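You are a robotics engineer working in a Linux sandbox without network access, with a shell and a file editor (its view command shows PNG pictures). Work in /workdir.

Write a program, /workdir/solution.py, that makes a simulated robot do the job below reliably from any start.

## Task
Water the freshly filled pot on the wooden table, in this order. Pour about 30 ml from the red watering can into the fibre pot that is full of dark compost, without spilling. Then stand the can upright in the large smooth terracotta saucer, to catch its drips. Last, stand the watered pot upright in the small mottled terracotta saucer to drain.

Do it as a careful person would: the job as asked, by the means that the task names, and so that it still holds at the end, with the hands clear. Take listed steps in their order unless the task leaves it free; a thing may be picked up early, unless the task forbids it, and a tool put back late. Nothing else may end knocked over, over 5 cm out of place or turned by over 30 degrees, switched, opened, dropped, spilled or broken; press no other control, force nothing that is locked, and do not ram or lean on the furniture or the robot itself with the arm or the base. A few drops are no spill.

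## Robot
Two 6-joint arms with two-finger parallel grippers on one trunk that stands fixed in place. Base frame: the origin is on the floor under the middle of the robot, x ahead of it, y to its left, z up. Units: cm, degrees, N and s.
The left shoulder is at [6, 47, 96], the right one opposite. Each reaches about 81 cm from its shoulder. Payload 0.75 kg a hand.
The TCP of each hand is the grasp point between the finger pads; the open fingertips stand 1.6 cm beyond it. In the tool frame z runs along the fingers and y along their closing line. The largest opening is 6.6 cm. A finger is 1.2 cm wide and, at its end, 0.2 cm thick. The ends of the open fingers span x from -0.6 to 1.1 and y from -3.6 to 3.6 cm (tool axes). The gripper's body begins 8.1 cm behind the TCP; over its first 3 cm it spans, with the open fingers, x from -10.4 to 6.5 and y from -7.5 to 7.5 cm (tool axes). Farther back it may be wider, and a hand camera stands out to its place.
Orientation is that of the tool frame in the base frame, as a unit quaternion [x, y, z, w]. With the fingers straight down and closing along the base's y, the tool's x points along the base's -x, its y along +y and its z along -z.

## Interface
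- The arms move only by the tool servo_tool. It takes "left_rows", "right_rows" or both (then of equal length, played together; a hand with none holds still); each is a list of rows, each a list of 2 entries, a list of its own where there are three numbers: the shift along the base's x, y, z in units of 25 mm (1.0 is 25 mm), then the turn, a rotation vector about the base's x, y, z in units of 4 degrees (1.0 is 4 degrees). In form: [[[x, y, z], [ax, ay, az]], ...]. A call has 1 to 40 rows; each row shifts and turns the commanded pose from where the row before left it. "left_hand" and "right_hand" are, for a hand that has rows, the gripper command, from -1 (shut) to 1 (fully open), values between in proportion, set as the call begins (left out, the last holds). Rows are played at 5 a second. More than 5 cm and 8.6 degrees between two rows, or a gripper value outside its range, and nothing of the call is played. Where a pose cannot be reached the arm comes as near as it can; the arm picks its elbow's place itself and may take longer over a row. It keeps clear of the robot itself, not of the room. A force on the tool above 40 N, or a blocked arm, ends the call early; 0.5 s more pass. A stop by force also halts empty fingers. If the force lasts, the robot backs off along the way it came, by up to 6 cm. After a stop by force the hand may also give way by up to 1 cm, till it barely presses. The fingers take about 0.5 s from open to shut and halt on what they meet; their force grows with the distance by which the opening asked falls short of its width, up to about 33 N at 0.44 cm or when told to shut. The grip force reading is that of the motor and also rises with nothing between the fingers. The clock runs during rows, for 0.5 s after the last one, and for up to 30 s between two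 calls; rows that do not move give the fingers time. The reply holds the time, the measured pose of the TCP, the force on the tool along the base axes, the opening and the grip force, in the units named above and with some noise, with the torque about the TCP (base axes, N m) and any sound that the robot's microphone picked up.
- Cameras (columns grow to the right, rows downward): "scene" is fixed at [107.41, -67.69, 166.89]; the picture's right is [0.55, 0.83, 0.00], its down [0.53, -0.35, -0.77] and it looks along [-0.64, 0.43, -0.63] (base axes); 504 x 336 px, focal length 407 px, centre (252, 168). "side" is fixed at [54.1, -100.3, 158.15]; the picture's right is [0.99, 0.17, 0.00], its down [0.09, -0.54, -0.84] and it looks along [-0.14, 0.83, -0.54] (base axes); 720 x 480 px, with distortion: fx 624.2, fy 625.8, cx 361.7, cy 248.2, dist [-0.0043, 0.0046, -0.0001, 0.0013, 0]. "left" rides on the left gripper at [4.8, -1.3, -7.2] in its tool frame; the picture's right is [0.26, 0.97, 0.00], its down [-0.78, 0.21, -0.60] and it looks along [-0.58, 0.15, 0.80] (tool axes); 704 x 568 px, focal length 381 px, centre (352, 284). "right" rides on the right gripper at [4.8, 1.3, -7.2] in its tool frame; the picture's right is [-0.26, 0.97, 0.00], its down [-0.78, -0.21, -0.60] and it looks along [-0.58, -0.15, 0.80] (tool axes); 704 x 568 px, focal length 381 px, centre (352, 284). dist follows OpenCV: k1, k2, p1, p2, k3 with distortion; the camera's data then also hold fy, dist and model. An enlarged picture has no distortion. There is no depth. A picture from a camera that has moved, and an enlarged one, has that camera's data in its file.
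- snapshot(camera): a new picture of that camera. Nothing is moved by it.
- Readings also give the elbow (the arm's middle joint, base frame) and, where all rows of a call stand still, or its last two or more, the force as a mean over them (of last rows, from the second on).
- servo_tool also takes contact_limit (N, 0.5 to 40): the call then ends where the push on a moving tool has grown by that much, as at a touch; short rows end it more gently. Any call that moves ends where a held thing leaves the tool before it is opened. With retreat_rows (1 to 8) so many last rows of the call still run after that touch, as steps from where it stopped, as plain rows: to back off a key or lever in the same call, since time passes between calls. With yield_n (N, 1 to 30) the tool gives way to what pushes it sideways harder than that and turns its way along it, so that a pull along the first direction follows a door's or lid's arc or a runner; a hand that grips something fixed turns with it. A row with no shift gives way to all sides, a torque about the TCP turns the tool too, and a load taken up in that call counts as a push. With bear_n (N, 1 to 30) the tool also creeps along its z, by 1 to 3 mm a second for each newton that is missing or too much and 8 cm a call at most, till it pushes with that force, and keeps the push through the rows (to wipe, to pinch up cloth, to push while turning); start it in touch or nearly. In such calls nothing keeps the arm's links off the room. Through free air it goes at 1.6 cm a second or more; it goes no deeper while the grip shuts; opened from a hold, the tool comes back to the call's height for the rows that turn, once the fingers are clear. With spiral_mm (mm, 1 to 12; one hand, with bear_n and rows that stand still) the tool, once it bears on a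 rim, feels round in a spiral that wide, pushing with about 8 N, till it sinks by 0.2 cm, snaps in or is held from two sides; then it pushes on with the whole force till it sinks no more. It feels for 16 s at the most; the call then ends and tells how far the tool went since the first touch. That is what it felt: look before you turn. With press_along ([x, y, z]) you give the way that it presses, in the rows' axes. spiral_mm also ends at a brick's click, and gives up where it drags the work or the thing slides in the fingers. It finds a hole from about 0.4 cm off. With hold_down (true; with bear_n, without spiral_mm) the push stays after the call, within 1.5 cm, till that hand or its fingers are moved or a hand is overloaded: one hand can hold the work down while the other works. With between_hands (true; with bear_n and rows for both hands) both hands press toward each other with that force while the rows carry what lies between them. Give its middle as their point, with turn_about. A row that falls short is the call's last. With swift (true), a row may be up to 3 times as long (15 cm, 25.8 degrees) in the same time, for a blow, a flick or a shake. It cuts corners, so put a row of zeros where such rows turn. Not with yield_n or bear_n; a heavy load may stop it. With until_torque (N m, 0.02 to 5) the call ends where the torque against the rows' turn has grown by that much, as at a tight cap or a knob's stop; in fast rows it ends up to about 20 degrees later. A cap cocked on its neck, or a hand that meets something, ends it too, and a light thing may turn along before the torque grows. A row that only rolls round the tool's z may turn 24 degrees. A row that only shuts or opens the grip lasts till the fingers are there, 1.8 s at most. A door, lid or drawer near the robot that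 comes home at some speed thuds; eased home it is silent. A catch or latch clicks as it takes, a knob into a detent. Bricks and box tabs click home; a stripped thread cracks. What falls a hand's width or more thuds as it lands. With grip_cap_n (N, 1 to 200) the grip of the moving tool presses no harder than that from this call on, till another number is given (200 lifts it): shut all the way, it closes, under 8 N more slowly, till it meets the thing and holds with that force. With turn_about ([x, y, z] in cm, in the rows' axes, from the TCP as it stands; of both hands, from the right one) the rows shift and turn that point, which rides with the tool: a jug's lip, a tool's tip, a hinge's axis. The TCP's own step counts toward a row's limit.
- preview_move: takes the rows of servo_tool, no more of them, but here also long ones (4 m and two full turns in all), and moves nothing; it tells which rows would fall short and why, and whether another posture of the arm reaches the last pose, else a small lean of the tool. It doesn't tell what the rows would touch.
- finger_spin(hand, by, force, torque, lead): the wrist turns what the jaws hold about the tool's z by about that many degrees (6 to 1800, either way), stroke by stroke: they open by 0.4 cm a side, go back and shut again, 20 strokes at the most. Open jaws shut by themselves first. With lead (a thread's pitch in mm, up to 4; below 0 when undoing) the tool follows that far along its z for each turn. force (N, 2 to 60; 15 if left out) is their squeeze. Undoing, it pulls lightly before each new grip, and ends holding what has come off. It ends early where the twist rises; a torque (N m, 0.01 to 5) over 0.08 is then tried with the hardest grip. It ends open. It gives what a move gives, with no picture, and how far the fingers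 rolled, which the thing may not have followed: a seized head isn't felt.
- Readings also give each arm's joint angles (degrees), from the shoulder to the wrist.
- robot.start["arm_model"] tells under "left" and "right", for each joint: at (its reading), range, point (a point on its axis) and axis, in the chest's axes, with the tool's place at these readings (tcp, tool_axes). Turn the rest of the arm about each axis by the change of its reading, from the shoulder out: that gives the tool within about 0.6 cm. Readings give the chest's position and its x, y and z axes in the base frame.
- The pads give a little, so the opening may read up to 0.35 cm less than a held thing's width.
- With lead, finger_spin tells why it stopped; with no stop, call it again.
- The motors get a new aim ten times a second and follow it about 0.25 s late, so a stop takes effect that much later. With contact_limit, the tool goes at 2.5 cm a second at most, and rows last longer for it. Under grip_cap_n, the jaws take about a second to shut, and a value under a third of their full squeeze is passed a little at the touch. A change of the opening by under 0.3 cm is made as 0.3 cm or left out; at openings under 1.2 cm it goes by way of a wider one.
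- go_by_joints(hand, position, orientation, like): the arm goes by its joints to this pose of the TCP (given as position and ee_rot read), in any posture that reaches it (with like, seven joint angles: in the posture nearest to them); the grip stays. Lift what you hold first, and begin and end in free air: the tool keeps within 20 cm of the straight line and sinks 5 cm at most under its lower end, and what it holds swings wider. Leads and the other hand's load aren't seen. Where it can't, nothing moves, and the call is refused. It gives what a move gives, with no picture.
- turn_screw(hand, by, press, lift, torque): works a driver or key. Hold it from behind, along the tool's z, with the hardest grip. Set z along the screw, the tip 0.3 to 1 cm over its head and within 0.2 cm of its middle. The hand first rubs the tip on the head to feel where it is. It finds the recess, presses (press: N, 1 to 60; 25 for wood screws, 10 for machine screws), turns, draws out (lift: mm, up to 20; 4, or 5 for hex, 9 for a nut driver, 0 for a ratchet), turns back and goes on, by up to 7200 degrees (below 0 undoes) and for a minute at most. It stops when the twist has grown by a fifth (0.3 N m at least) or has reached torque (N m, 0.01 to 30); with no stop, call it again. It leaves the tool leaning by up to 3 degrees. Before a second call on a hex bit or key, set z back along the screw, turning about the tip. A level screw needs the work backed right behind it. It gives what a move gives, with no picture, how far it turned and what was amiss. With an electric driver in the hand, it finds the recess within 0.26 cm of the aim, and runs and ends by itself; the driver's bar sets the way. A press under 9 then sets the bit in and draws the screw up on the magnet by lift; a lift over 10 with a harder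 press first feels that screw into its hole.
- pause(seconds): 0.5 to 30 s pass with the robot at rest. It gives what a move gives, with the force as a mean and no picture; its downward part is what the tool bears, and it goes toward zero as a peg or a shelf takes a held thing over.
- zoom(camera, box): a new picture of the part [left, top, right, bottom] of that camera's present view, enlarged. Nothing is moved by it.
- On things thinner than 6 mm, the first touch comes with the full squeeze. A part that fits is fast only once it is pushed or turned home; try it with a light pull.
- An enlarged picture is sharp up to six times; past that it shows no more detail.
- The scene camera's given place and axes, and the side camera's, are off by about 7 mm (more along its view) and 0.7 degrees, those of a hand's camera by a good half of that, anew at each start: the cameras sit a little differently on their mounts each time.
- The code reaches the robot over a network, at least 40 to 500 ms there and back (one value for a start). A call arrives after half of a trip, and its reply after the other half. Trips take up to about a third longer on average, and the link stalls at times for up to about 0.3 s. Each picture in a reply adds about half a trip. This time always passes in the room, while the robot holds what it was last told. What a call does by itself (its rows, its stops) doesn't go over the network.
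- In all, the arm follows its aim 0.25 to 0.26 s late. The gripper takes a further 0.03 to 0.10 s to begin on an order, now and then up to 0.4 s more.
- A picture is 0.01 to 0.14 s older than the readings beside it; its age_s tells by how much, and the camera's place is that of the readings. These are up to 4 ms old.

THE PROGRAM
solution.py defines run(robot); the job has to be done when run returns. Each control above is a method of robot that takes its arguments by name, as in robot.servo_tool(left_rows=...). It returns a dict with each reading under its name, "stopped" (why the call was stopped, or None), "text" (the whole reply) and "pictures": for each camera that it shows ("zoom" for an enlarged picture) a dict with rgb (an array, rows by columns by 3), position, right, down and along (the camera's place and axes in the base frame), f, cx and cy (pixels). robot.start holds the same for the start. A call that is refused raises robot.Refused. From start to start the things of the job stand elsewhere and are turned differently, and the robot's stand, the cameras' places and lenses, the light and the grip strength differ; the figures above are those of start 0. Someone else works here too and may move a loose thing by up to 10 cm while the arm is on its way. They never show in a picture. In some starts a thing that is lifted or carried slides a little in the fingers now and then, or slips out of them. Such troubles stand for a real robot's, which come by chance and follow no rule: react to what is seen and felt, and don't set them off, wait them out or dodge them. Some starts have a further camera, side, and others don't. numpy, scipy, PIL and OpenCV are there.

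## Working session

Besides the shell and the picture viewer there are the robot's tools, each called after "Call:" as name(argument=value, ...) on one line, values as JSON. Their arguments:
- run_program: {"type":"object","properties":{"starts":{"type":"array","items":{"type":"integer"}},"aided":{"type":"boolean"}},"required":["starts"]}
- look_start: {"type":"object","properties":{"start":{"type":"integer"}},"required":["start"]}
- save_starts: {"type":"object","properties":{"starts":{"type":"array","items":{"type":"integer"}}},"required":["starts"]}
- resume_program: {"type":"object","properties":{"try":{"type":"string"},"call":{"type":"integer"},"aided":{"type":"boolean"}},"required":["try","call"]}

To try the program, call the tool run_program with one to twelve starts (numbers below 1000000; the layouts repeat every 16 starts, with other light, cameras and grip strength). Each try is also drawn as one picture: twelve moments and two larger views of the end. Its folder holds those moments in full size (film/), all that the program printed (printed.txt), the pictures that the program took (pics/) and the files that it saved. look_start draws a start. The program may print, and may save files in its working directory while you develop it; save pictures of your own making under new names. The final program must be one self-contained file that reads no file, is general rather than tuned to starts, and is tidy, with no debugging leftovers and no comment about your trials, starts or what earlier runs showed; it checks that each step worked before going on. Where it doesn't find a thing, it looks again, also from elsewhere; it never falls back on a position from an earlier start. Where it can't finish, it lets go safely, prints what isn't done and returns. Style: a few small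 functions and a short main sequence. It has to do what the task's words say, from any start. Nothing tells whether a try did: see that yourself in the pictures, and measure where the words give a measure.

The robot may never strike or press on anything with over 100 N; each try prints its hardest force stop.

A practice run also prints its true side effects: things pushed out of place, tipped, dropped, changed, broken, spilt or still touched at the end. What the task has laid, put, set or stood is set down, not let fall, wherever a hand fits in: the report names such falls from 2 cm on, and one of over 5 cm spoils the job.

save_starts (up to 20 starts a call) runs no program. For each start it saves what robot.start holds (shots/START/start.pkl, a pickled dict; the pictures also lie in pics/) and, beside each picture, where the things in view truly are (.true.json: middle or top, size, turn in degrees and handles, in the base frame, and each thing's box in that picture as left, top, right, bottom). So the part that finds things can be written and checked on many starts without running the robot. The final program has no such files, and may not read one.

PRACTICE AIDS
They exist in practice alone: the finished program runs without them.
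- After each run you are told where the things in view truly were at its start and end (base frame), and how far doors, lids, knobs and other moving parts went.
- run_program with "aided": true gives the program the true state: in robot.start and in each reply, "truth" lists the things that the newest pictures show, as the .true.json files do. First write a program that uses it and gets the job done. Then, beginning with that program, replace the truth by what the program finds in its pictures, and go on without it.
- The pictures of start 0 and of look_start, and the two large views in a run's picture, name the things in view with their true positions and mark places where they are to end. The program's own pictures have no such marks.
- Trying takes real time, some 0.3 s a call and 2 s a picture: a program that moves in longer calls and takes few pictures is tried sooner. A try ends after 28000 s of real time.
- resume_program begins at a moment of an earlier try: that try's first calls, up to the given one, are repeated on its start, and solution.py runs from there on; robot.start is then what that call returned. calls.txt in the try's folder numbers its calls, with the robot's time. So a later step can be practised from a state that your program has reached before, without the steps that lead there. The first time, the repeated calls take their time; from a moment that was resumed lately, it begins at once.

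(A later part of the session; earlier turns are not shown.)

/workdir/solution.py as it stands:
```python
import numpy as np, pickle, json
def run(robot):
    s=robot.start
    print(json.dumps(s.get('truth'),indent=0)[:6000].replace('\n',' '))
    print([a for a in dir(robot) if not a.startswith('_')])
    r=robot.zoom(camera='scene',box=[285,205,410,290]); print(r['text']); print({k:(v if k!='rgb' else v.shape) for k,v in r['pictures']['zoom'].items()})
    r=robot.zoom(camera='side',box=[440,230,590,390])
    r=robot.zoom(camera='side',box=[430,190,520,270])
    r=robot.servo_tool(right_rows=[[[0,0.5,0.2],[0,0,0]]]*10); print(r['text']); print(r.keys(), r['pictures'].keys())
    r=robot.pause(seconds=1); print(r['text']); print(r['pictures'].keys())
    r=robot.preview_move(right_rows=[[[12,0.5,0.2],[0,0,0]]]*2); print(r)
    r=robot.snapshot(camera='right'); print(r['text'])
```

Call:
run_program(starts=[0], aided=true)

```text
start 0: the program ran to its end; ended at 6 s after 7 calls; force stops 0; side effects: none; picture: runs/002_start0/film.png
truly, at the start (base frame, cm): small watering can middle [66.8, -15.3, 93.3], turned -114.0 degrees; filled fibre pot middle [58.7, 10.4, 89.5], turned 136.0 degrees; plant saucer middle [46.1, -28.2, 86.4], turned -178.0 degrees; plant saucer middle [58.6, 27.7, 86.0], turned -180.0 degrees; plant mister middle [50.0, -83.0, 96.2], turned 30.0 degrees; wooden plant label middle [47.9, 24.6, 85.7], turned 165.0 degrees; wooden plant label middle [48.0, 24.6, 85.5], turned 165.0 degrees; wooden plant label middle [47.9, 24.6, 85.3], turned 165.0 degrees; wooden plant label middle [47.9, 24.6, 85.1], turned 166.0 degrees; bamboo tray middle [61.6, 10.4, 86.1], turned 92.0 degrees; wooden pot tamper middle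 [47.0, 40.0, 88.3], turned 90.0 degrees
truly, at the end (base frame, cm): small watering can middle [66.8, -15.3, 93.3], turned -114.0 degrees; filled fibre pot middle [58.7, 10.4, 89.5], turned 136.0 degrees; plant saucer middle [46.1, -28.2, 86.4], turned -178.0 degrees; plant saucer middle [58.6, 27.7, 86.0], turned -180.0 degrees; wooden plant label middle [47.9, 24.6, 85.7], turned 165.0 degrees; wooden plant label middle [48.0, 24.6, 85.5], turned 165.0 degrees; wooden plant label middle [47.9, 24.6, 85.3], turned 165.0 degrees; wooden plant label middle [47.9, 24.6, 85.1], turned 166.0 degrees; bamboo tray middle [61.6, 10.4, 86.1], turned 92.0 degrees; wooden pot tamper middle [47.0, 40.0, 88.3], turned 90.0 degrees; plant mister middle [50.0, -83.0, 96.2], turned 30.0 degrees
[60.1, 16.5, 0.0, 54.4, 0.1, 109.8, 60.0]
left_elbow: [13.09, 34.69, 123.1]
right_position: [26.06, -52.76, 116.67]
right_ee_rot: [0.002, 1.0, 0.006, -0.016]
right_force: [2.5, -1.1, -6.5]
right_mean force: [1.67, -1.84, -6.64]
right_wrist_torque: [-0.14, -0.33, 0.02]
right_grip_width: 6.59
right_grasp_force: 0.1
right_joint angles: [-16.2, -23.4, 0.0, 92.4, 0.2, 112.9, -16.0]
right_elbow: [-0.19, -45.2, 125.9]
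chest position: [-0.0, 0.0, 95.99]
chest axes: [[1.0, 0.0, 0.0], [0.0, 1.0, 0.0], [0.0, 0.0, 1.0]]
dict_keys([])
{'stopped': None, 'text': 'right hand would fall short: row 1, 2 (row 1: joint 5 at its end (1 is at the shoulder); short by 7.2 cm and 0.0 degrees; no clear posture reaches the last pose from here)', 'right hand would fall short': 'row 1, 2 (row 1: joint 5 at its end (1 is at the shoulder); short by 7.2 cm and 0.0 degrees; no clear posture reaches the last pose from here)', 'truth': [{'name': 'small watering can', 'centre': [66.8, -15.3, 93.3], 'size': [25.2, 8.2, 16.6], 'yaw': -114.0, 'tilt': 0, 'foot_top_z': [85.0, 101.6], 'handles': [[64.5, -20.4, 100.9]]}, {'name': 'filled fibre pot', 'centre': [58.7, 10.4, 89.5], 'size': [6.2, 6.2, 5.9], 'yaw': 136.0, 'tilt': 0, 'foot_top_z': [86.5, 92.4]}, {'name': 'plant saucer', 'centre': [46.1, -28.2, 86.4], 'size': [15.0, 15.0, 2.8], 'yaw': -178.0, 'tilt': 0, 'foot_top_z': [85.0, 87.8]}, {'name': 'plant saucer', 'centre': [58.6, 27.7, 86.0], 'size': [11.2, 11.2, 2.1], 'yaw': -180.0, 'tilt': 0, 'foot_top_z': [85.0, 87.1]}, {'name': 'wooden plant label', 'centre': [47.9, 24.6, 85.7], 'size': [9.1, 1.0, 0.2], 'yaw': 165.0, 'tilt': 0, 'foot_top_z': [85.6, 85.8]}, {'name': 'wooden plant label', 'centre': [48.0, 24.6, 85.5], 'size': [9.1, 1.0, 0.2], 'yaw': 165.0, 'tilt': 0, 'foot_top_z': [85.4, 85.6]}, {'name': 'wooden plant label', 'centre': [47.9, 24.6, 85.3], 'size': [9.1, 1.0, 0.2], 'yaw': 165.0, 'tilt': 0, 'foot_top_z': [85.2, 85.4]}, {'name': 'wooden plant label', 'centre': [47.9, 24.6, 85.1], 'size': [9.1, 1.0, 0.2], 'yaw': 166.0, 'tilt': 0, 'foot_top_z': [85.0, 85.2]}, {'name': 'bamboo tray', 'centre': [61.6, 10.4, 86.1], 'size': [18.6, 27.9, 2.3], 'yaw': 92.0, 'tilt': 0, 'foot_top_z': [85.0, 87.3]}, {'name': 'wooden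 pot tamper', 'centre': [47.0, 40.0, 88.3], 'size': [4.8, 4.8, 6.6], 'yaw': 90.0, 'tilt': 0, 'foot_top_z': [85.0, 91.6]}, {'name': 'plant mister', 'centre': [50.0, -83.0, 96.2], 'size': [9.9, 5.2, 22.5], 'yaw': 30.0, 'tilt': 0, 'foot_top_z': [85.0, 107.5]}], 'pictures': {}}
taken
```

```bash
cd /workdir; ls runs/002_start0 runs/002_start0/*/; cat runs/002_start0/calls.txt; cut -c1-600 runs/002_start0/printed.txt | head -70
```

```text
runs/002_start0:
calls.txt
film
film.png
pics
printed.txt
solution.py

runs/002_start0/film/:
00_0s.png
01_0s.png
02_0s.png
03_5s.png
04_5s.png
05_5s.png
06_5s.png
07_5s.png
08_5s.png
09_6s.png
10_6s.png
11_6s.png

runs/002_start0/pics/:
000_left.json
000_left.png
000_right.json
000_right.png
000_scene.json
000_scene.png
000_side.json
000_side.png
001_zoom.json
001_zoom.png
002_zoom.json
002_zoom.png
003_zoom.json
003_zoom.png
008_right.json
008_right.png
1 0.2 s zoom
2 0.5 s zoom
3 0.9 s zoom
4 3.7 s servo_tool
5 5.5 s pause
6 5.7 s preview_move
7 6.0 s snapshot
[ { "name": "small watering can", "centre": [ 66.8, -15.3, 93.3 ], "size": [ 25.2, 8.2, 16.6 ], "yaw": -114.0, "tilt": 0, "foot_top_z": [ 85.0, 101.6 ], "handles": [ [ 64.5, -20.4, 100.9 ] ] }, { "name": "filled fibre pot", "centre": [ 58.7, 10.4, 89.5 ], "size": [ 6.2, 6.2, 5.9 ], "yaw": 136.0, "tilt": 0, "foot_top_z": [ 86.5, 92.4 ] }, { "name": "plant saucer", "centre": [ 46.1, -28.2, 86.4 ], "size": [ 15.0, 15.0, 2.8 ], "yaw": -178.0, "tilt": 0, "foot_top_z": [ 85.0, 87.8 ] }, { "name": "plant saucer", "centre": [ 58.6, 27.7, 86.0 ], "size": [ 11.2, 11.2, 2.1 ], "yaw": -180.0, "tilt": 0, "
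['Refused', 'start']
3.95 times; it has an f, cx and cy of its own
{'position': array([107.41, -67.69, 166.89]), 'right': array([0.5544, 0.8323, 0.    ]), 'down': array([ 0.5265, -0.3507, -0.7745]), 'along': array([-0.6446,  0.4293, -0.6326]), 'f': 1609.3, 'cx': -125.5, 'cy': -146.3, 'age_s': 0.102, 'rgb': (336, 504, 3)}
time: 3.7
left_position: [27.13, 10.28, 112.88]
left_ee_rot: [0.0, 1.0, 0.005, -0.003]
left_force: [0.4, -0.5, 1.4]
left_wrist_torque: [-0.03, -0.01, 0.02]
left_grip_width: 6.59
left_grasp_force: 0.1
left_joint angles: [60.1, 16.5, 0.0, 54.4, 0.1, 109.8, 60.0]
left_elbow: [13.09, 34.69, 123.1]
right_position: [26.05, -52.84, 116.63]
right_ee_rot: [0.002, 1.0, 0.006, -0.016]
right_force: [1.0, -1.0, -7.5]
right_wrist_torque: [-0.19, -0.36, -0.02]
right_grip_width: 6.59
right_grasp_force: 0.1
right_joint angles: [-16.4, -23.4, 0.0, 92.5, 0.2, 112.9, -16.2]
right_elbow: [-0.19, -45.2, 125.9]
right joints allow a turn about the tool's z of: [190.0, -160.0]
chest position: [-0.0, 0.0, 95.99]
chest axes: [[1.0, 0.0, 0.0], [0.0, 1.0, 0.0], [0.0, 0.0, 1.0]]
dict_keys(['stopped', 'text', 'time', 'left_position', 'left_ee_rot', 'left_force', 'left_wrist_torque', 'left_grip_width', 'left_grasp_force', 'left_joint angles', 'left_elbow', 'right_position', 'right_ee_rot', 'right_force', 'right_wrist_torque', 'right_grip_width', 'right_grasp_force', 'right_joint angles', 'right_elbow', "right joints allow a turn about the tool's z of", 'chest position', 'chest axes', 'truth', 'pictures']) dict_keys([])
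time: 5.5
left_position: [27.13, 10.28, 112.88]
left_ee_rot: [0.0, 1.0, 0.005, -0.003]
left_force: [0.4, -1.2, 0.6]
left_mean force: [0.62, -1.11, 0.69]
left_wrist_torque: [0.0, 0.03, -0.01]
left_grip_width: 6.59
left_grasp_force: 0.0
left_joint angles: [60.1, 16.5, 0.0, 54.4, 0.1, 109.8, 60.0]
left_elbow: [13.09, 34.69, 123.1]
right_position: [26.06, -52.76, 116.67]
right_ee_rot: [0.002, 1.0, 0.006, -0.016]
right_force: [2.5, -1.1, -6.5]
right_mean force: [1.67, -1.84, -6.64]
right_wrist_torque: [-0.14, -0.33, 0.02]
right_grip_width: 6.59
right_grasp_force: 0.1
right_joint angles: [-16.2, -23.4, 0.0, 92.4, 0.2, 112.9, -16.0]
right_elbow: [-0.19, -45.2, 125.9]
chest position: [-0.0, 0.0, 95.99]
chest axes: [[1.0, 0.0, 0.0], [0.0, 1.0, 0.0], [0.0, 0.0, 1.0]]
dict_keys([])
{'stopped': None, 'text': 'right hand would fall short: row 1, 2 (row 1: joint 5 at its end (1 is at the shoulder); short by 7.2 cm and 0.0 degrees; no clear posture reaches the last pose from here)', 'right hand would fall short': 'row 1, 2 (row 1: joint 5 at its end (1 is at the shoulder); short by 7.2 cm and 0.0 degrees; no clear posture reaches the last pose from here)', 'truth': [{'name': 'small watering can', 'centre': [66.8, -15.3, 93.3], 'size': [25.2, 8.2, 16.6], 'yaw': -114.0, 'tilt': 0, 'foot_top_z': [85.0, 101.6], 'handles': [[64.5, -20.4, 100.9]]}, {'name': 'filled fibre pot', 'ce
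taken
```

```bash
cd /workdir; python3 -c "
from PIL import Image
W=Image.new('RGB',(1500,960))
x=0
for i,(n,p) in enumerate([('001',(0,0)),('002',(504,0)),('003',(0,480))]):
    im=Image.open(f'runs/002_start0/pics/{n}_zoom.png'); print(im.size); W.paste(im,p)
W.save('my/a.png')
"
```

```text
(504, 336)
(720, 482)
(720, 482)
```

View /workdir/my/a.png

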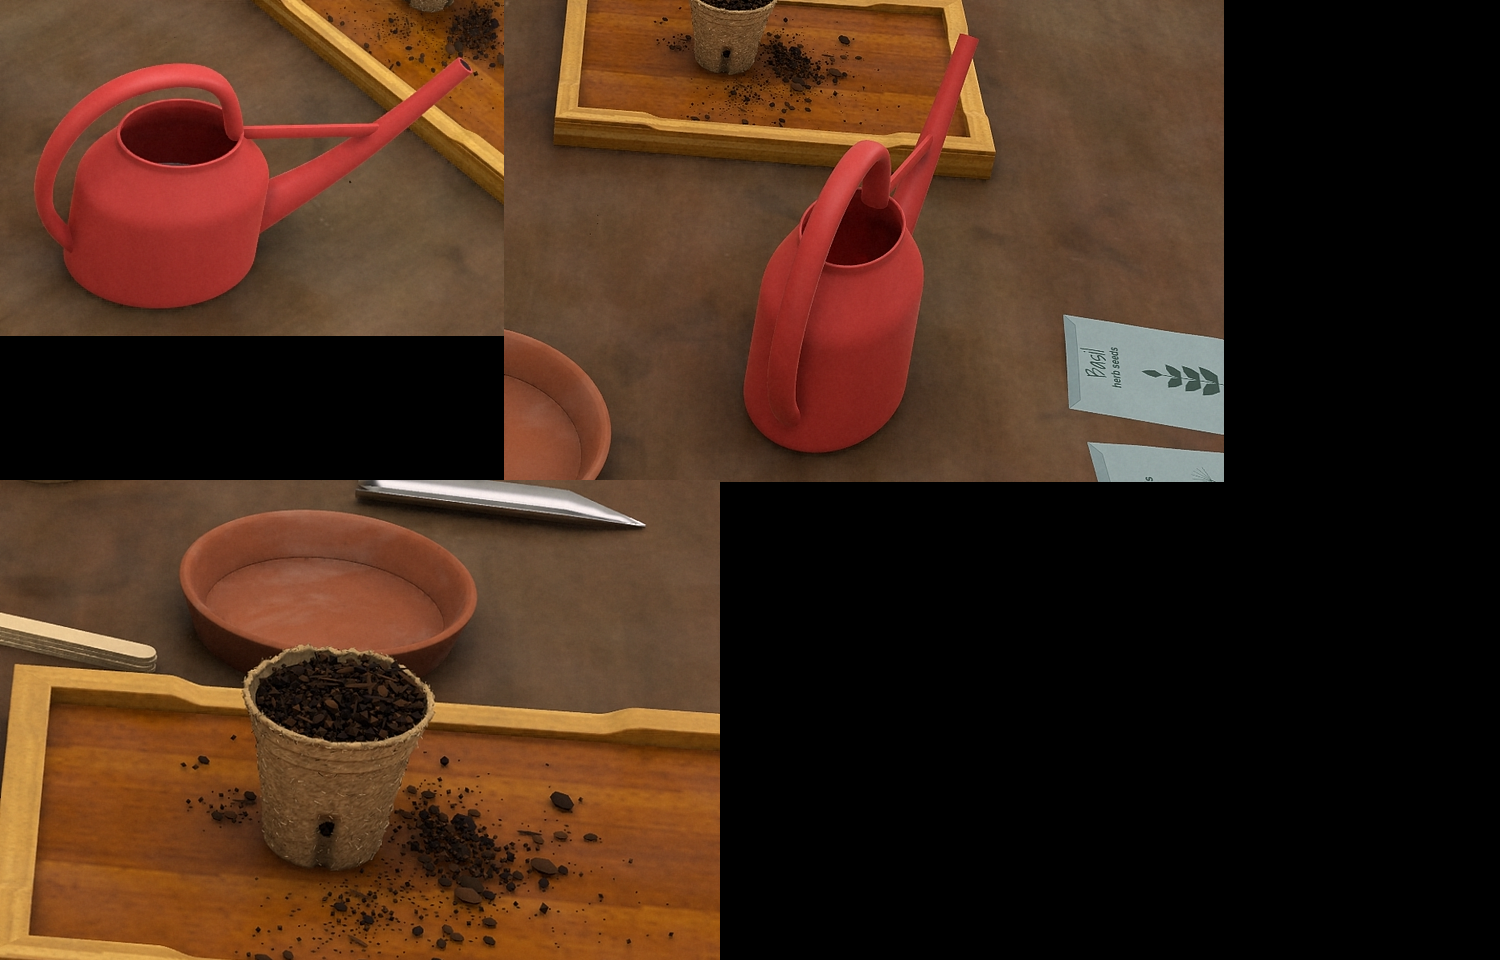

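```bash
cd /workdir; mkdir -p dev; cat > dev/kin.py <<'E'
import numpy as np, pickle, time
from scipy.spatial.transform import Rotation as Rot

def unit(v):
    v=np.asarray(v,float); return v/np.linalg.norm(v)
def rotv(v): return Rot.from_rotvec(v).as_matrix()
def logr(R): return Rot.from_matrix(R).as_rotvec()
def pose(R,p):
    T=np.eye(4); T[:3,:3]=R; T[:3,3]=p; return T
def inv(T): return pose(T[:3,:3].T,-T[:3,:3].T@T[:3,3])
def rod(a,ang):
    K=np.array([[0,-a[2],a[1]],[a[2],0,-a[0]],[-a[1],a[0],0]])
    return np.eye(3)+np.sin(ang)*K+(1-np.cos(ang))*K@K
REAL=[0,1,3,4,5,6]
class Kin:
    def __init__(s,start,hand):
        m=start['arm_model'][hand]
        s.at=np.array(m['at'])[REAL]; s.axis=np.array([unit(m['axis'][i]) for i in REAL])
        s.point=np.array(m['point'])[REAL]+start['chest position']; s.range=np.array(m['range'])[REAL]
        u,_,vt=np.linalg.svd(np.array(m['tool_axes']).T)
        s.T0=pose(u@vt,np.array(m['tcp'])+start['chest position'])
    def fk(s,q,full=False):
        T=np.eye(4); ax=[];pt=[]
        for a,p,d in zip(s.axis,s.point,np.radians(q-s.at)):
            ax.append(T[:3,:3]@a); pt.append(T[:3,:3]@p+T[:3,3])
            R=rod(a,d); T=T@pose(R,p-R@p)
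        T=T@s.T0
        return (T,np.array(ax),np.array(pt)) if full else T
    def ik(s,T,q,it=60):
        q=np.array(q,float)
        for _ in range(it):
            F,ax,pt=s.fk(q,True)
            e=np.r_[T[:3,3]-F[:3,3],20*logr(T[:3,:3]@F[:3,:3].T)]
            if np.linalg.norm(e)<0.02: break
            J=np.vstack([np.cross(ax,F[:3,3]-pt).T,20*ax.T])
            d=np.degrees(J.T@np.linalg.solve(J@J.T+0.5*np.eye(6),e))
            q=np.clip(q+d*min(1,20/np.abs(d).max()),s.range[:,0],s.range[:,1])
        return q,np.linalg.norm(e)
def tool_rot(z,y):
    z=unit(z); y=unit(np.asarray(y,float)-z*np.dot(y,z)); return np.c_[np.cross(y,z),y,z]
E
cat > dev/t1.py <<'E'
from kin import *
st=pickle.load(open('../shots/0/start.pkl','rb'))
k=Kin(st,'right'); print(k.fk(np.array([-16.2,-23.4,92.4,0.2,112.9,-16.0])).round(3))
T,ax,pt=k.fk(np.zeros(6),True); print(T.round(2),ax.round(2),pt.round(2),sep='\n')
k=Kin(st,'left')
T,ax,pt=k.fk(np.zeros(6),True); print(T.round(2),ax.round(2),pt.round(2),sep='\n')
E
cd dev; python3 t1.py
```

```text
[[-1.00000e+00  3.00000e-03 -3.00000e-02  2.60900e+01]
 [ 3.00000e-03  1.00000e+00  1.20000e-02 -5.27760e+01]
 [ 3.00000e-02  1.20000e-02 -9.99000e-01  1.16675e+02]
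 [ 0.00000e+00  0.00000e+00  0.00000e+00  1.00000e+00]]
[[  1.    -0.    -0.    11.95]
 [  0.     1.    -0.   -47.01]
 [  0.     0.     1.   175.96]
 [  0.     0.     0.     1.  ]]
[[ 0.  0.  1.]
 [ 0.  1.  0.]
 [ 0.  1.  0.]
 [-0. -0.  1.]
 [-0.  1.  0.]
 [-0. -0.  1.]]
[[  6.   -47.    91.18]
 [  6.   -47.    95.99]
 [ 11.96 -47.   125.99]
 [ 11.96 -47.   145.98]
 [ 11.96 -47.   155.98]
 [ 11.96 -47.   166.46]]
[[  1.     0.    -0.    11.95]
 [ -0.     1.     0.    47.01]
 [  0.    -0.     1.   175.96]
 [  0.     0.     0.     1.  ]]
[[ 0.  0. -1.]
 [ 0.  1.  0.]
 [ 0.  1. -0.]
 [-0. -0. -1.]
 [ 0.  1. -0.]
 [-0. -0. -1.]]
[[  6.    47.    91.19]
 [  6.    47.    95.99]
 [ 11.95  47.   125.99]
 [ 11.95  47.   145.99]
 [ 11.95  47.   155.99]
 [ 11.95  47.   166.46]]
```

```bash
cd /workdir; cat > dev/base.py <<'E'

def measured(r,hand):
    return pose(Rot.from_quat(r[hand+'_ee_rot']).as_matrix(),r[hand+'_position'])
def rows_between(A,B,step=2.5,turn=6.0):
    dp=B[:3,3]-A[:3,3]; dr=np.degrees(logr(B[:3,:3]@A[:3,:3].T))
    n=max(1,int(np.ceil(max(np.linalg.norm(dp)/step,np.linalg.norm(dr)/turn))))
    return [[list(dp/n/2.5),list(dr/n/4)]]*n
class Arm:
    def __init__(s,robot,hand):
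        s.robot=robot;s.hand=hand;s.r=robot.start;s.cmd=measured(s.r,hand)
    def go(s,T,step=2.5,turn=6.0,still=0,grip=None,**kw):
        rows=rows_between(s.cmd,T,step,turn)+[[[0,0,0],[0,0,0]]]*still
        if grip is not None: kw[s.hand+'_hand']=grip
        for i in range(0,len(rows),40):
            s.r=s.robot.servo_tool(**{s.hand+'_rows':rows[i:i+40]},**kw)
            if s.r['stopped']: print('STOP',s.r['stopped']); s.cmd=s.T; return s.r
        s.cmd=T.copy(); return s.r
    @property
    def T(s): return measured(s.r,s.hand)
    def err(s):
        T=s.T; return (T[:3,3]-s.cmd[:3,3]).round(2), np.degrees(logr(T[:3,:3]@s.cmd[:3,:3].T)).round(2)
def proj(p,X):
    d=np.asarray(X,float)-p['position']; z=d@p['along']
    return np.stack([p['cx']+p['f']*(d@p['right'])/z,p['cy']+p['f']*(d@p['down'])/z],-1)
def zoom_on(robot,cam,pic,X,half):
    u=proj(pic,X); h=pic['f']*half/np.dot(np.array(X)-pic['position'],pic['along'])
    H,W=pic['rgb'].shape[:2]
    return robot.zoom(camera=cam,box=[float(u[0]-h*W/H),float(u[1]-h),float(u[0]+h*W/H),float(u[1]+h)])
def thing(r,name,size=None):
    for t in r['truth']:
        if name in t['name'] and (size is None or abs(t['size'][0]-size)<1): return t
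E
cat > dev/p1.py <<'E'
def run(robot):
    s=robot.start
    can=thing(s,'watering')
    for cam in ('scene','side'):
        if cam in s['pictures']:
            try: zoom_on(robot,cam,s['pictures'][cam],can['centre'],12)
            except robot.Refused as e: print(e)
    pickle.dump(s['truth'],open('truth.pkl','wb'))
E
cat dev/kin.py dev/base.py dev/p1.py > solution.py
```

```text
(no output)
```

Call:
run_program(starts=[0,1,2,3,9,11,12,15], aided=true)

```text
start 0: the program ran to its end; ended at 1 s after 2 calls; force stops 0; side effects: none; picture: runs/003_start0/film.png
truly, at the start (base frame, cm): small watering can middle [66.8, -15.3, 93.3], turned -114.0 degrees; filled fibre pot middle [58.7, 10.4, 89.5], turned 136.0 degrees; plant saucer middle [46.1, -28.2, 86.4], turned -178.0 degrees; plant saucer middle [58.6, 27.7, 86.0], turned -180.0 degrees; plant mister middle [50.0, -83.0, 96.2], turned 30.0 degrees; wooden plant label middle [47.9, 24.6, 85.7], turned 165.0 degrees; wooden plant label middle [48.0, 24.6, 85.5], turned 165.0 degrees; wooden plant label middle [47.9, 24.6, 85.3], turned 165.0 degrees; wooden plant label middle [47.9, 24.6, 85.1], turned 166.0 degrees; bamboo tray middle [61.6, 10.4, 86.1], turned 92.0 degrees; wooden pot tamper middle [47.0, 40.0, 88.3], turned 90.0 degrees
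truly, at the end (base frame, cm): small watering can middle [66.8, -15.3, 93.3], turned -114.0 degrees; filled fibre pot middle [58.7, 10.4, 89.5], turned 136.0 degrees; plant saucer middle [46.1, -28.2, 86.4], turned -178.0 degrees; plant saucer middle [58.6, 27.7, 86.0], turned -180.0 degrees; plant mister middle [50.0, -83.0, 96.2], turned 30.0 degrees; wooden plant label middle [47.9, 24.6, 85.7], turned 165.0 degrees; wooden plant label middle [48.0, 24.6, 85.5], turned 165.0 degrees; wooden plant label middle [47.9, 24.6, 85.3], turned 165.0 degrees; wooden plant label middle [47.9, 24.6, 85.1], turned 166.0 degrees; bamboo tray middle [61.6, 10.4, 86.1], turned 92.0 degrees; wooden pot tamper middle [47.0, 40.0, 88.3], turned 90.0 degrees

start 1: the program ran to its end; ended at 1 s after 2 calls; force stops 0; side effects: none; picture: runs/003_start1/film.png
truly, at the start (base frame, cm): small watering can middle [56.5, -13.9, 93.3], turned 107.0 degrees; filled fibre pot middle [48.7, 10.5, 89.5], turned 136.0 degrees; plant saucer middle [38.4, -19.8, 86.4], turned 90.0 degrees; plant saucer middle [51.5, 29.1, 86.0], turned -3.0 degrees; plant mister trigger middle [37.4, -84.5, 103.0], turned to -0.0 degrees (shut 0.0, open 20.0); wooden plant label middle [37.9, 24.6, 85.7], turned 165.0 degrees; wooden plant label middle [38.0, 24.6, 85.5], turned 165.0 degrees; wooden plant label middle [37.9, 24.6, 85.3], turned 165.0 degrees; wooden plant label middle [37.9, 24.6, 85.1], turned 166.0 degrees; plant mister middle [40.0, -83.0, 96.2], turned 30.0 degrees; wooden pot tamper middle [37.0, 40.0, 88.3], turned 90.0 degrees; bamboo tray middle [51.6, 10.5, 86.1], turned 92.0 degrees; empty fibre pot middle [37.5, 50.0, 87.9], turned 150.0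 degrees; steel seed scoop middle [55.5, 38.5, 85.4], turned -5.0 degrees; bowl of vermiculite middle [57.0, -80.0, 87.5], turned 90.0 degrees
truly, at the end (base frame, cm): small watering can middle [56.5, -13.9, 93.3], turned 107.0 degrees; filled fibre pot middle [48.7, 10.5, 89.5], turned 136.0 degrees; plant saucer middle [38.4, -19.8, 86.4], turned 90.0 degrees; plant saucer middle [51.5, 29.1, 86.0], turned -3.0 degrees; plant mister trigger middle [37.4, -84.5, 103.0], turned to -0.0 degrees (shut 0.0, open 20.0); wooden plant label middle [37.9, 24.6, 85.7], turned 165.0 degrees; wooden plant label middle [38.0, 24.6, 85.5], turned 165.0 degrees; wooden plant label middle [37.9, 24.6, 85.3], turned 165.0 degrees; wooden plant label middle [37.9, 24.6, 85.1], turned 166.0 degrees; plant mister middle [40.0, -83.0, 96.2], turned 30.0 degrees; wooden pot tamper middle [37.0, 40.0, 88.3], turned 90.0 degrees; bamboo tray middle [51.6, 10.5, 86.1], turned 92.0 degrees; empty fibre pot middle [37.5, 50.0, 87.9], turned 150.0 degrees; steel seed scoop middle [55.5, 38.5, 85.4], turned -5.0 degrees; bowl of vermiculite middle [57.0, -80.0, 87.5], turned 90.0 degrees
truly, parts that move: plant mister trigger turns from 0 (shut) to 20 (open) degrees: -0 at the start, -0 to -0 on the way, -0 at the end

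start 2: the program ran to its end; ended at 0 s after 2 calls; force stops 0; side effects: none; picture: runs/003_start2/film.png
truly, at the start (base frame, cm): small watering can middle [66.9, -24.9, 93.3], turned -85.0 degrees; filled fibre pot middle [53.7, 0.4, 89.5], turned 136.0 degrees; plant saucer middle [42.4, -20.1, 86.4], turned 164.0 degrees; plant saucer middle [57.3, 19.3, 86.0], turned -164.0 degrees; wooden plant label middle [42.9, 14.6, 85.7], turned 165.0 degrees; wooden plant label middle [43.0, 14.6, 85.5], turned 165.0 degrees; wooden plant label middle [42.9, 14.6, 85.3], turned 165.0 degrees; wooden plant label middle [42.9, 14.6, 85.1], turned 166.0 degrees; wooden pot tamper middle [42.0, 30.0, 88.3], turned 90.0 degrees; plant mister middle [45.0, -93.0, 96.2], turned 30.0 degrees; bamboo tray middle [56.6, 0.4, 86.1], turned 92.0 degrees; empty fibre pot middle [42.5, 40.0, 87.9], turned 150.0 degrees
truly, at the end (base frame, cm): small watering can middle [66.9, -24.9, 93.3], turned -85.0 degrees; filled fibre pot middle [53.7, 0.4, 89.5], turned 136.0 degrees; plant saucer middle [42.4, -20.1, 86.4], turned 164.0 degrees; plant saucer middle [57.3, 19.3, 86.0], turned -164.0 degrees; wooden plant label middle [42.9, 14.6, 85.7], turned 165.0 degrees; wooden plant label middle [43.0, 14.6, 85.5], turned 165.0 degrees; wooden plant label middle [42.9, 14.6, 85.3], turned 165.0 degrees; wooden plant label middle [42.9, 14.6, 85.1], turned 166.0 degrees; wooden pot tamper middle [42.0, 30.0, 88.3], turned 90.0 degrees; plant mister middle [45.0, -93.0, 96.2], turned 30.0 degrees; bamboo tray middle [56.6, 0.4, 86.1], turned 92.0 degrees; empty fibre pot middle [42.5, 40.0, 87.9], turned 150.0 degrees

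start 3: the program ran to its end; ended at 0 s after 2 calls; force stops 0; side effects: none; picture: runs/003_start3/film.png
truly, at the start (base frame, cm): small watering can middle [62.0, -25.3, 93.3], turned 90.0 degrees; filled fibre pot middle [58.7, 5.4, 89.5], turned 136.0 degrees; plant saucer middle [46.9, -25.2, 86.4], turned 77.0 degrees; plant saucer middle [61.5, 24.6, 86.0], turned 8.0 degrees; plant mister trigger middle [47.3, -89.5, 103.0], turned to -0.0 degrees (shut 0.0, open 20.0); wooden plant label middle [47.9, 19.6, 85.7], turned 165.0 degrees; wooden plant label middle [48.0, 19.6, 85.5], turned 165.0 degrees; wooden plant label middle [47.9, 19.6, 85.3], turned 165.0 degrees; wooden plant label middle [47.9, 19.6, 85.1], turned 166.0 degrees; plant mister middle [50.0, -88.0, 96.2], turned 30.0 degrees; wooden pot tamper middle [47.0, 35.0, 88.3], turned 90.0 degrees; bamboo tray middle [61.6, 5.4, 86.1], turned 92.0 degrees
truly, at the end (base frame, cm): small watering can middle [62.0, -25.3, 93.3], turned 90.0 degrees; filled fibre pot middle [58.7, 5.4, 89.5], turned 136.0 degrees; plant saucer middle [46.9, -25.2, 86.4], turned 77.0 degrees; plant saucer middle [61.5, 24.6, 86.0], turned 8.0 degrees; plant mister trigger middle [47.3, -89.5, 103.0], turned to -0.0 degrees (shut 0.0, open 20.0); wooden plant label middle [47.9, 19.6, 85.7], turned 165.0 degrees; wooden plant label middle [48.0, 19.6, 85.5], turned 165.0 degrees; wooden plant label middle [47.9, 19.6, 85.3], turned 165.0 degrees; wooden plant label middle [47.9, 19.6, 85.1], turned 166.0 degrees; plant mister middle [50.0, -88.0, 96.2], turned 30.0 degrees; wooden pot tamper middle [47.0, 35.0, 88.3], turned 90.0 degrees; bamboo tray middle [61.6, 5.4, 86.1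], turned 92.0 degrees
truly, parts that move: plant mister trigger turns from 0 (shut) to 20 (open) degrees: -0 at the start, -0 to -0 on the way, -0 at the end

start 9: the program ran to its end; ended at 1 s after 2 calls; force stops 0; side effects: none; picture: runs/003_start9/film.png
truly, at the start (base frame, cm): small watering can middle [55.8, -18.8, 93.3], turned -14.0 degrees; filled fibre pot middle [53.7, 0.4, 89.5], turned 136.0 degrees; plant saucer middle [42.4, -35.7, 86.4], turned -100.0 degrees; plant saucer middle [55.0, 18.0, 86.0], turned 90.0 degrees; wooden plant label middle [42.9, 14.6, 85.7], turned 165.0 degrees; wooden plant label middle [43.0, 14.6, 85.5], turned 165.0 degrees; wooden plant label middle [42.9, 14.6, 85.3], turned 165.0 degrees; wooden plant label middle [42.9, 14.6, 85.1], turned 166.0 degrees; plant mister trigger middle [42.3, -94.5, 103.0], turned to -0.0 degrees (shut 0.0, open 20.0); wooden pot tamper middle [42.0, 30.0, 88.3], turned 90.0 degrees; plant mister middle [45.0, -93.0, 96.2], turned 30.0 degrees; bamboo tray middle [56.6, 0.4, 86.1], turned 92.0 degrees; empty fibre pot middle [42.5, 40.0, 87.9], turned 150.0 degrees
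truly, at the end (base frame, cm): small watering can middle [55.8, -18.8, 93.3], turned -14.0 degrees; filled fibre pot middle [53.7, 0.4, 89.5], turned 136.0 degrees; plant saucer middle [42.4, -35.7, 86.4], turned -100.0 degrees; plant saucer middle [55.0, 18.0, 86.0], turned 90.0 degrees; wooden plant label middle [42.9, 14.6, 85.7], turned 165.0 degrees; wooden plant label middle [43.0, 14.6, 85.5], turned 165.0 degrees; wooden plant label middle [42.9, 14.6, 85.3], turned 165.0 degrees; wooden plant label middle [42.9, 14.6, 85.1], turned 166.0 degrees; plant mister trigger middle [42.3, -94.5, 103.0], turned to -0.0 degrees (shut 0.0, open 20.0); wooden pot tamper middle [42.0, 30.0, 88.3], turned 90.0 degrees; plant mister middle [45.0, -93.0, 96.2], turned 30.0 degrees; bamboo tray middle [56.6, 0.4, 86.1], turned 92.0 degrees; empty fibre pot middle [42.5, 40.0, 87.9], turned 150.0 degrees
truly, parts that move: plant mister trigger turns from 0 (shut) to 20 (open) degrees: -0 at the start, -0 to -0 on the way, -0 at the end

start 11: the program ran to its end; ended at 0 s after 2 calls; force stops 0; side effects: none; picture: runs/003_start11/film.png
truly, at the start (base frame, cm): small watering can middle [54.4, -14.8, 93.3], turned -103.0 degrees; filled fibre pot middle [48.7, 10.5, 89.5], turned 136.0 degrees; plant saucer middle [37.2, -19.2, 86.4], turned -85.0 degrees; plant saucer middle [52.5, 28.2, 86.0], turned -101.0 degrees; plant mister trigger middle [37.4, -84.5, 103.0], turned to -0.0 degrees (shut 0.0, open 20.0); plant mister middle [40.0, -83.0, 96.2], turned 30.0 degrees; wooden plant label middle [37.9, 24.6, 85.7], turned 165.0 degrees; wooden plant label middle [38.0, 24.6, 85.5], turned 165.0 degrees; wooden plant label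 middle [37.9, 24.6, 85.3], turned 165.0 degrees; wooden plant label middle [37.9, 24.6, 85.1], turned 166.0 degrees; bamboo tray middle [51.6, 10.5, 86.1], turned 92.0 degrees; wooden pot tamper middle [37.0, 40.0, 88.3], turned 90.0 degrees; bowl of vermiculite middle [57.0, -80.0, 87.5], turned 90.0 degrees
truly, at the end (base frame, cm): small watering can middle [54.4, -14.8, 93.3], turned -103.0 degrees; filled fibre pot middle [48.7, 10.5, 89.5], turned 136.0 degrees; plant saucer middle [37.2, -19.2, 86.4], turned -85.0 degrees; plant saucer middle [52.5, 28.2, 86.0], turned -101.0 degrees; plant mister trigger middle [37.4, -84.5, 103.0], turned to -0.0 degrees (shut 0.0, open 20.0); plant mister middle [40.0, -83.0, 96.2], turned 30.0 degrees; wooden plant label middle [37.9, 24.6, 85.7], turned 165.0 degrees; wooden plant label middle [38.0, 24.6, 85.5], turned 165.0 degrees; wooden plant label middle [37.9, 24.6, 85.3], turned 165.0 degrees; wooden plant label middle [37.9, 24.6, 85.1], turned 166.0 degrees; bamboo tray middle [51.6, 10.5, 86.1], turned 92.0 degrees; wooden pot tamper middle [37.0, 40.0, 88.3], turned 90.0 degrees; bowl of vermiculite middle [57.0, -80.0, 87.5], turned 90.0 degrees
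truly, parts that move: plant mister trigger turns from 0 (shut) to 20 (open) degrees: -0 at the start, -0 to -0 on the way, -0 at the end

start 12: the program ran to its end; ended at 0 s after 2 calls; force stops 0; side effects: none; picture: runs/003_start12/film.png
truly, at the start (base frame, cm): small watering can middle [57.0, -25.3, 93.3], turned 90.0 degrees; filled fibre pot middle [53.7, 5.4, 89.5], turned 136.0 degrees; plant saucer middle [42.8, -19.7, 86.4], turned 7.0 degrees; plant saucer middle [53.8, 24.2, 86.0], turned 85.0 degrees; plant mister trigger middle [42.3, -89.5, 103.0], turned to -0.0 degrees (shut 0.0, open 20.0); wooden plant label middle [42.9, 19.6, 85.7], turned 165.0 degrees; plant mister middle [45.0, -88.0, 96.2], turned 30.0 degrees; wooden plant label middle [43.0, 19.6, 85.5], turned 165.0 degrees; wooden plant label middle [42.9, 19.6, 85.3], turned 165.0 degrees; wooden plant label middle [42.9, 19.6, 85.1], turned 166.0 degrees; wooden pot tamper middle [42.0, 35.0, 88.3], turned 90.0 degrees; bamboo tray middle [56.6, 5.4, 86.1], turned 92.0 degrees
truly, at the end (base frame, cm): small watering can middle [57.0, -25.3, 93.3], turned 90.0 degrees; filled fibre pot middle [53.7, 5.4, 89.5], turned 136.0 degrees; plant saucer middle [42.8, -19.7, 86.4], turned 7.0 degrees; plant saucer middle [53.8, 24.2, 86.0], turned 85.0 degrees; plant mister trigger middle [42.3, -89.5, 103.0], turned to -0.0 degrees (shut 0.0, open 20.0); wooden plant label middle [42.9, 19.6, 85.7], turned 165.0 degrees; plant mister middle [45.0, -88.0, 96.2], turned 30.0 degrees; wooden plant label middle [43.0, 19.6, 85.5], turned 165.0 degrees; wooden plant label middle [42.9, 19.6, 85.3], turned 165.0 degrees; wooden plant label middle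 [42.9, 19.6, 85.1], turned 166.0 degrees; wooden pot tamper middle [42.0, 35.0, 88.3], turned 90.0 degrees; bamboo tray middle [56.6, 5.4, 86.1], turned 92.0 degrees
truly, parts that move: plant mister trigger turns from 0 (shut) to 20 (open) degrees: -0 at the start, -0 to -0 on the way, -0 at the end

start 15: the program ran to its end; ended at 1 s after 2 calls; force stops 0; side effects: none; picture: runs/003_start15/film.png
truly, at the start (base frame, cm): small watering can middle [63.2, -20.8, 93.3], turned -66.0 degrees; filled fibre pot middle [53.7, 5.4, 89.5], turned 136.0 degrees; plant saucer middle [40.4, -28.5, 86.4], turned -90.0 degrees; plant saucer middle [56.2, 24.2, 86.0], turned -172.0 degrees; plant mister trigger middle [42.3, -89.5, 103.0], turned to -0.0 degrees (shut 0.0, open 20.0); wooden plant label middle [42.9, 19.6, 85.7], turned 165.0 degrees; wooden plant label middle [43.0, 19.6, 85.5], turned 165.0 degrees; wooden plant label middle [42.9, 19.6, 85.3], turned 165.0 degrees; wooden plant label middle [42.9, 19.6, 85.1], turned 166.0 degrees; plant mister middle [45.0, -88.0, 96.2], turned 30.0 degrees; wooden pot tamper middle [42.0, 35.0, 88.3], turned 90.0 degrees; bamboo tray middle [56.6, 5.4, 86.1], turned 92.0 degrees; empty fibre pot middle [42.5, 45.0, 87.9], turned 150.0 degrees
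truly, at the end (base frame, cm): small watering can middle [63.2, -20.8, 93.3], turned -66.0 degrees; filled fibre pot middle [53.7, 5.4, 89.5], turned 136.0 degrees; plant saucer middle [40.4, -28.5, 86.4], turned -90.0 degrees; plant saucer middle [56.2, 24.2, 86.0], turned -172.0 degrees; plant mister trigger middle [42.3, -89.5, 103.0], turned to -0.0 degrees (shut 0.0, open 20.0); wooden plant label middle [42.9, 19.6, 85.7], turned 165.0 degrees; wooden plant label middle [43.0, 19.6, 85.5], turned 165.0 degrees; wooden plant label middle [42.9, 19.6, 85.3], turned 165.0 degrees; wooden plant label middle [42.9, 19.6, 85.1], turned 166.0 degrees; plant mister middle [45.0, -88.0, 96.2], turned 30.0 degrees; wooden pot tamper middle [42.0, 35.0, 88.3], turned 90.0 degrees; bamboo tray middle [56.6, 5.4, 86.1], turned 92.0 degrees; empty fibre pot middle [42.5, 45.0, 87.9], turned 150.0 degrees
truly, parts that move: plant mister trigger turns from 0 (shut) to 20 (open) degrees: -0 at the start, -0 to -0 on the way, -0 at the end
```

```bash
cd /workdir; cat > dev/mont.py <<'E'
import sys
from PIL import Image, ImageDraw
def mont(files,out,cols=3,w=500,labels=True):
    ims=[Image.open(f).convert('RGB') for f in files]
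    ims=[im.resize((w,int(im.height*w/im.width)),Image.LANCZOS) for im in ims]
    h=max(im.height for im in ims); rows=(len(ims)+cols-1)//cols
    W=Image.new('RGB',(w*cols,h*rows))
    for i,im in enumerate(ims):
        if labels: ImageDraw.Draw(im).text((3,3),'/'.join(files[i].split('/')[-3:]).replace('/pics',''),fill=(255,255,0))
        W.paste(im,((i%cols)*w,(i//cols)*h))
    W.save(out)
if __name__=='__main__':
    mont(sys.argv[4:],sys.argv[1],int(sys.argv[2]),int(sys.argv[3]))
E
python3 dev/mont.py my/a.png 4 400 runs/003_start*/pics/*zoom.png; ls runs/003_start0
```

```text
calls.txt
film
film.png
pics
printed.txt
solution.py
truth.pkl
```

View /workdir/my/a.png

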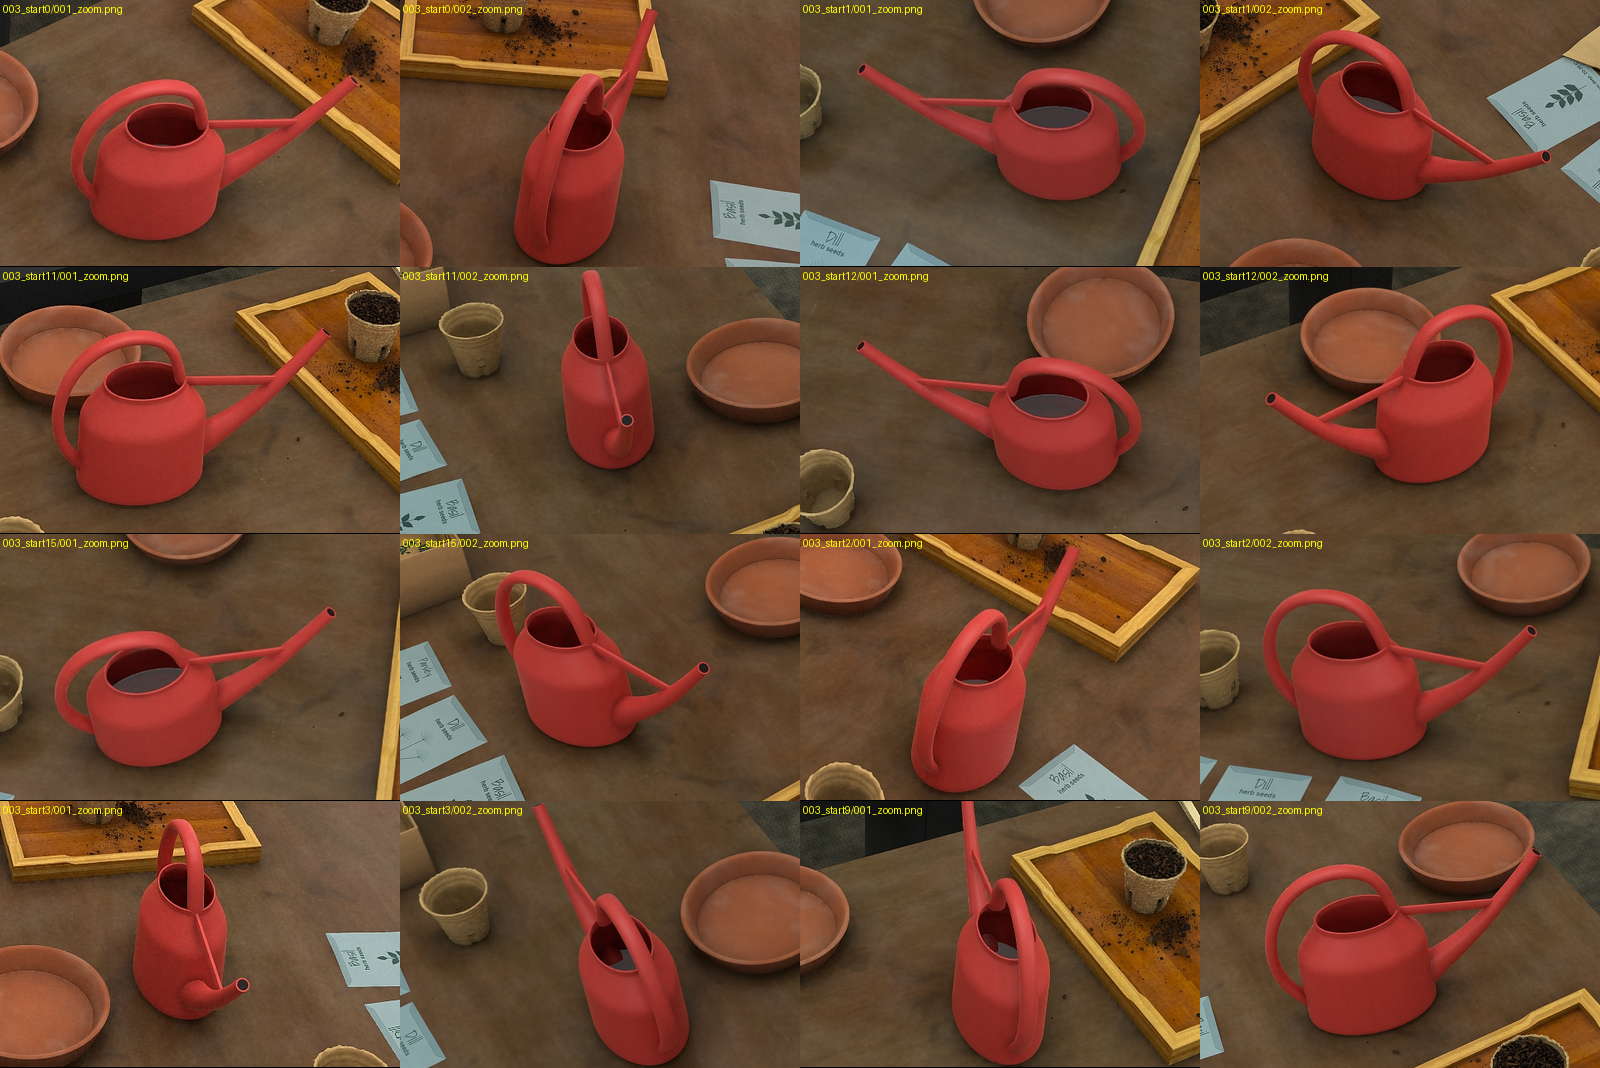

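```bash
cd /workdir/dev; cat > util.py <<'E'
import json,glob,pickle,os,numpy as np,cv2
from PIL import Image
from kin import *
def load(f):
    p=json.load(open(f[:-4]+'.json'))
    for k in ('position','right','down','along'): p[k]=np.array(p[k])
    p['rgb']=np.array(Image.open(f).convert('RGB')); return p
def proj(p,X):
    d=np.asarray(X,float)-p['position']; z=d@p['along']
    return np.stack([p['cx']+p['f']*(d@p['right'])/z,p['cy']+p['f']*(d@p['down'])/z],-1)
def true_can(tr):
    t=[t for t in tr if 'watering' in t['name']][0]
    return pose(rotv([0,0,np.radians(t['yaw'])]),np.array(t['centre'])-[0,0,8.3])
E
cat > t2.py <<'E'
from util import *
out=[]
for f in ['003_start2/pics/002','003_start11/pics/001','003_start9/pics/002','003_start0/pics/001']:
    p=load('../runs/'+f+'_zoom.png'); T=true_can(pickle.load(open('../runs/'+f.split('/')[0]+'/truth.pkl','rb')))
    S=25
    xs=np.arange(-15,15,1/S); zs=np.arange(19,-2,-1/S)
    X,Z=np.meshgrid(xs,zs); P=np.stack([X,0*X,Z],-1)@T[:3,:3].T+T[:3,3]
    u=proj(p,P).astype(np.float32)-0.5
    im=cv2.remap(p['rgb'],u[...,0],u[...,1],cv2.INTER_LINEAR)
    for x in range(-14,15,2):
        cv2.line(im,(int((x+15)*S),0),(int((x+15)*S),im.shape[0]),(200,200,200),1); cv2.putText(im,str(x),(int((x+15)*S),12),0,0.4,(255,255,0))
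    for z in range(0,19,2):
        cv2.line(im,(0,int((19-z)*S)),(im.shape[1],int((19-z)*S)),(200,200,200),1); cv2.putText(im,str(z),(0,int((19-z)*S)),0,0.4,(255,255,0))
    out.append(im)
Image.fromarray(np.vstack([np.hstack(out[:2]),np.hstack(out[2:])])).save('../my/a.png')
E
python3 t2.py
```

```text
(no output)
```

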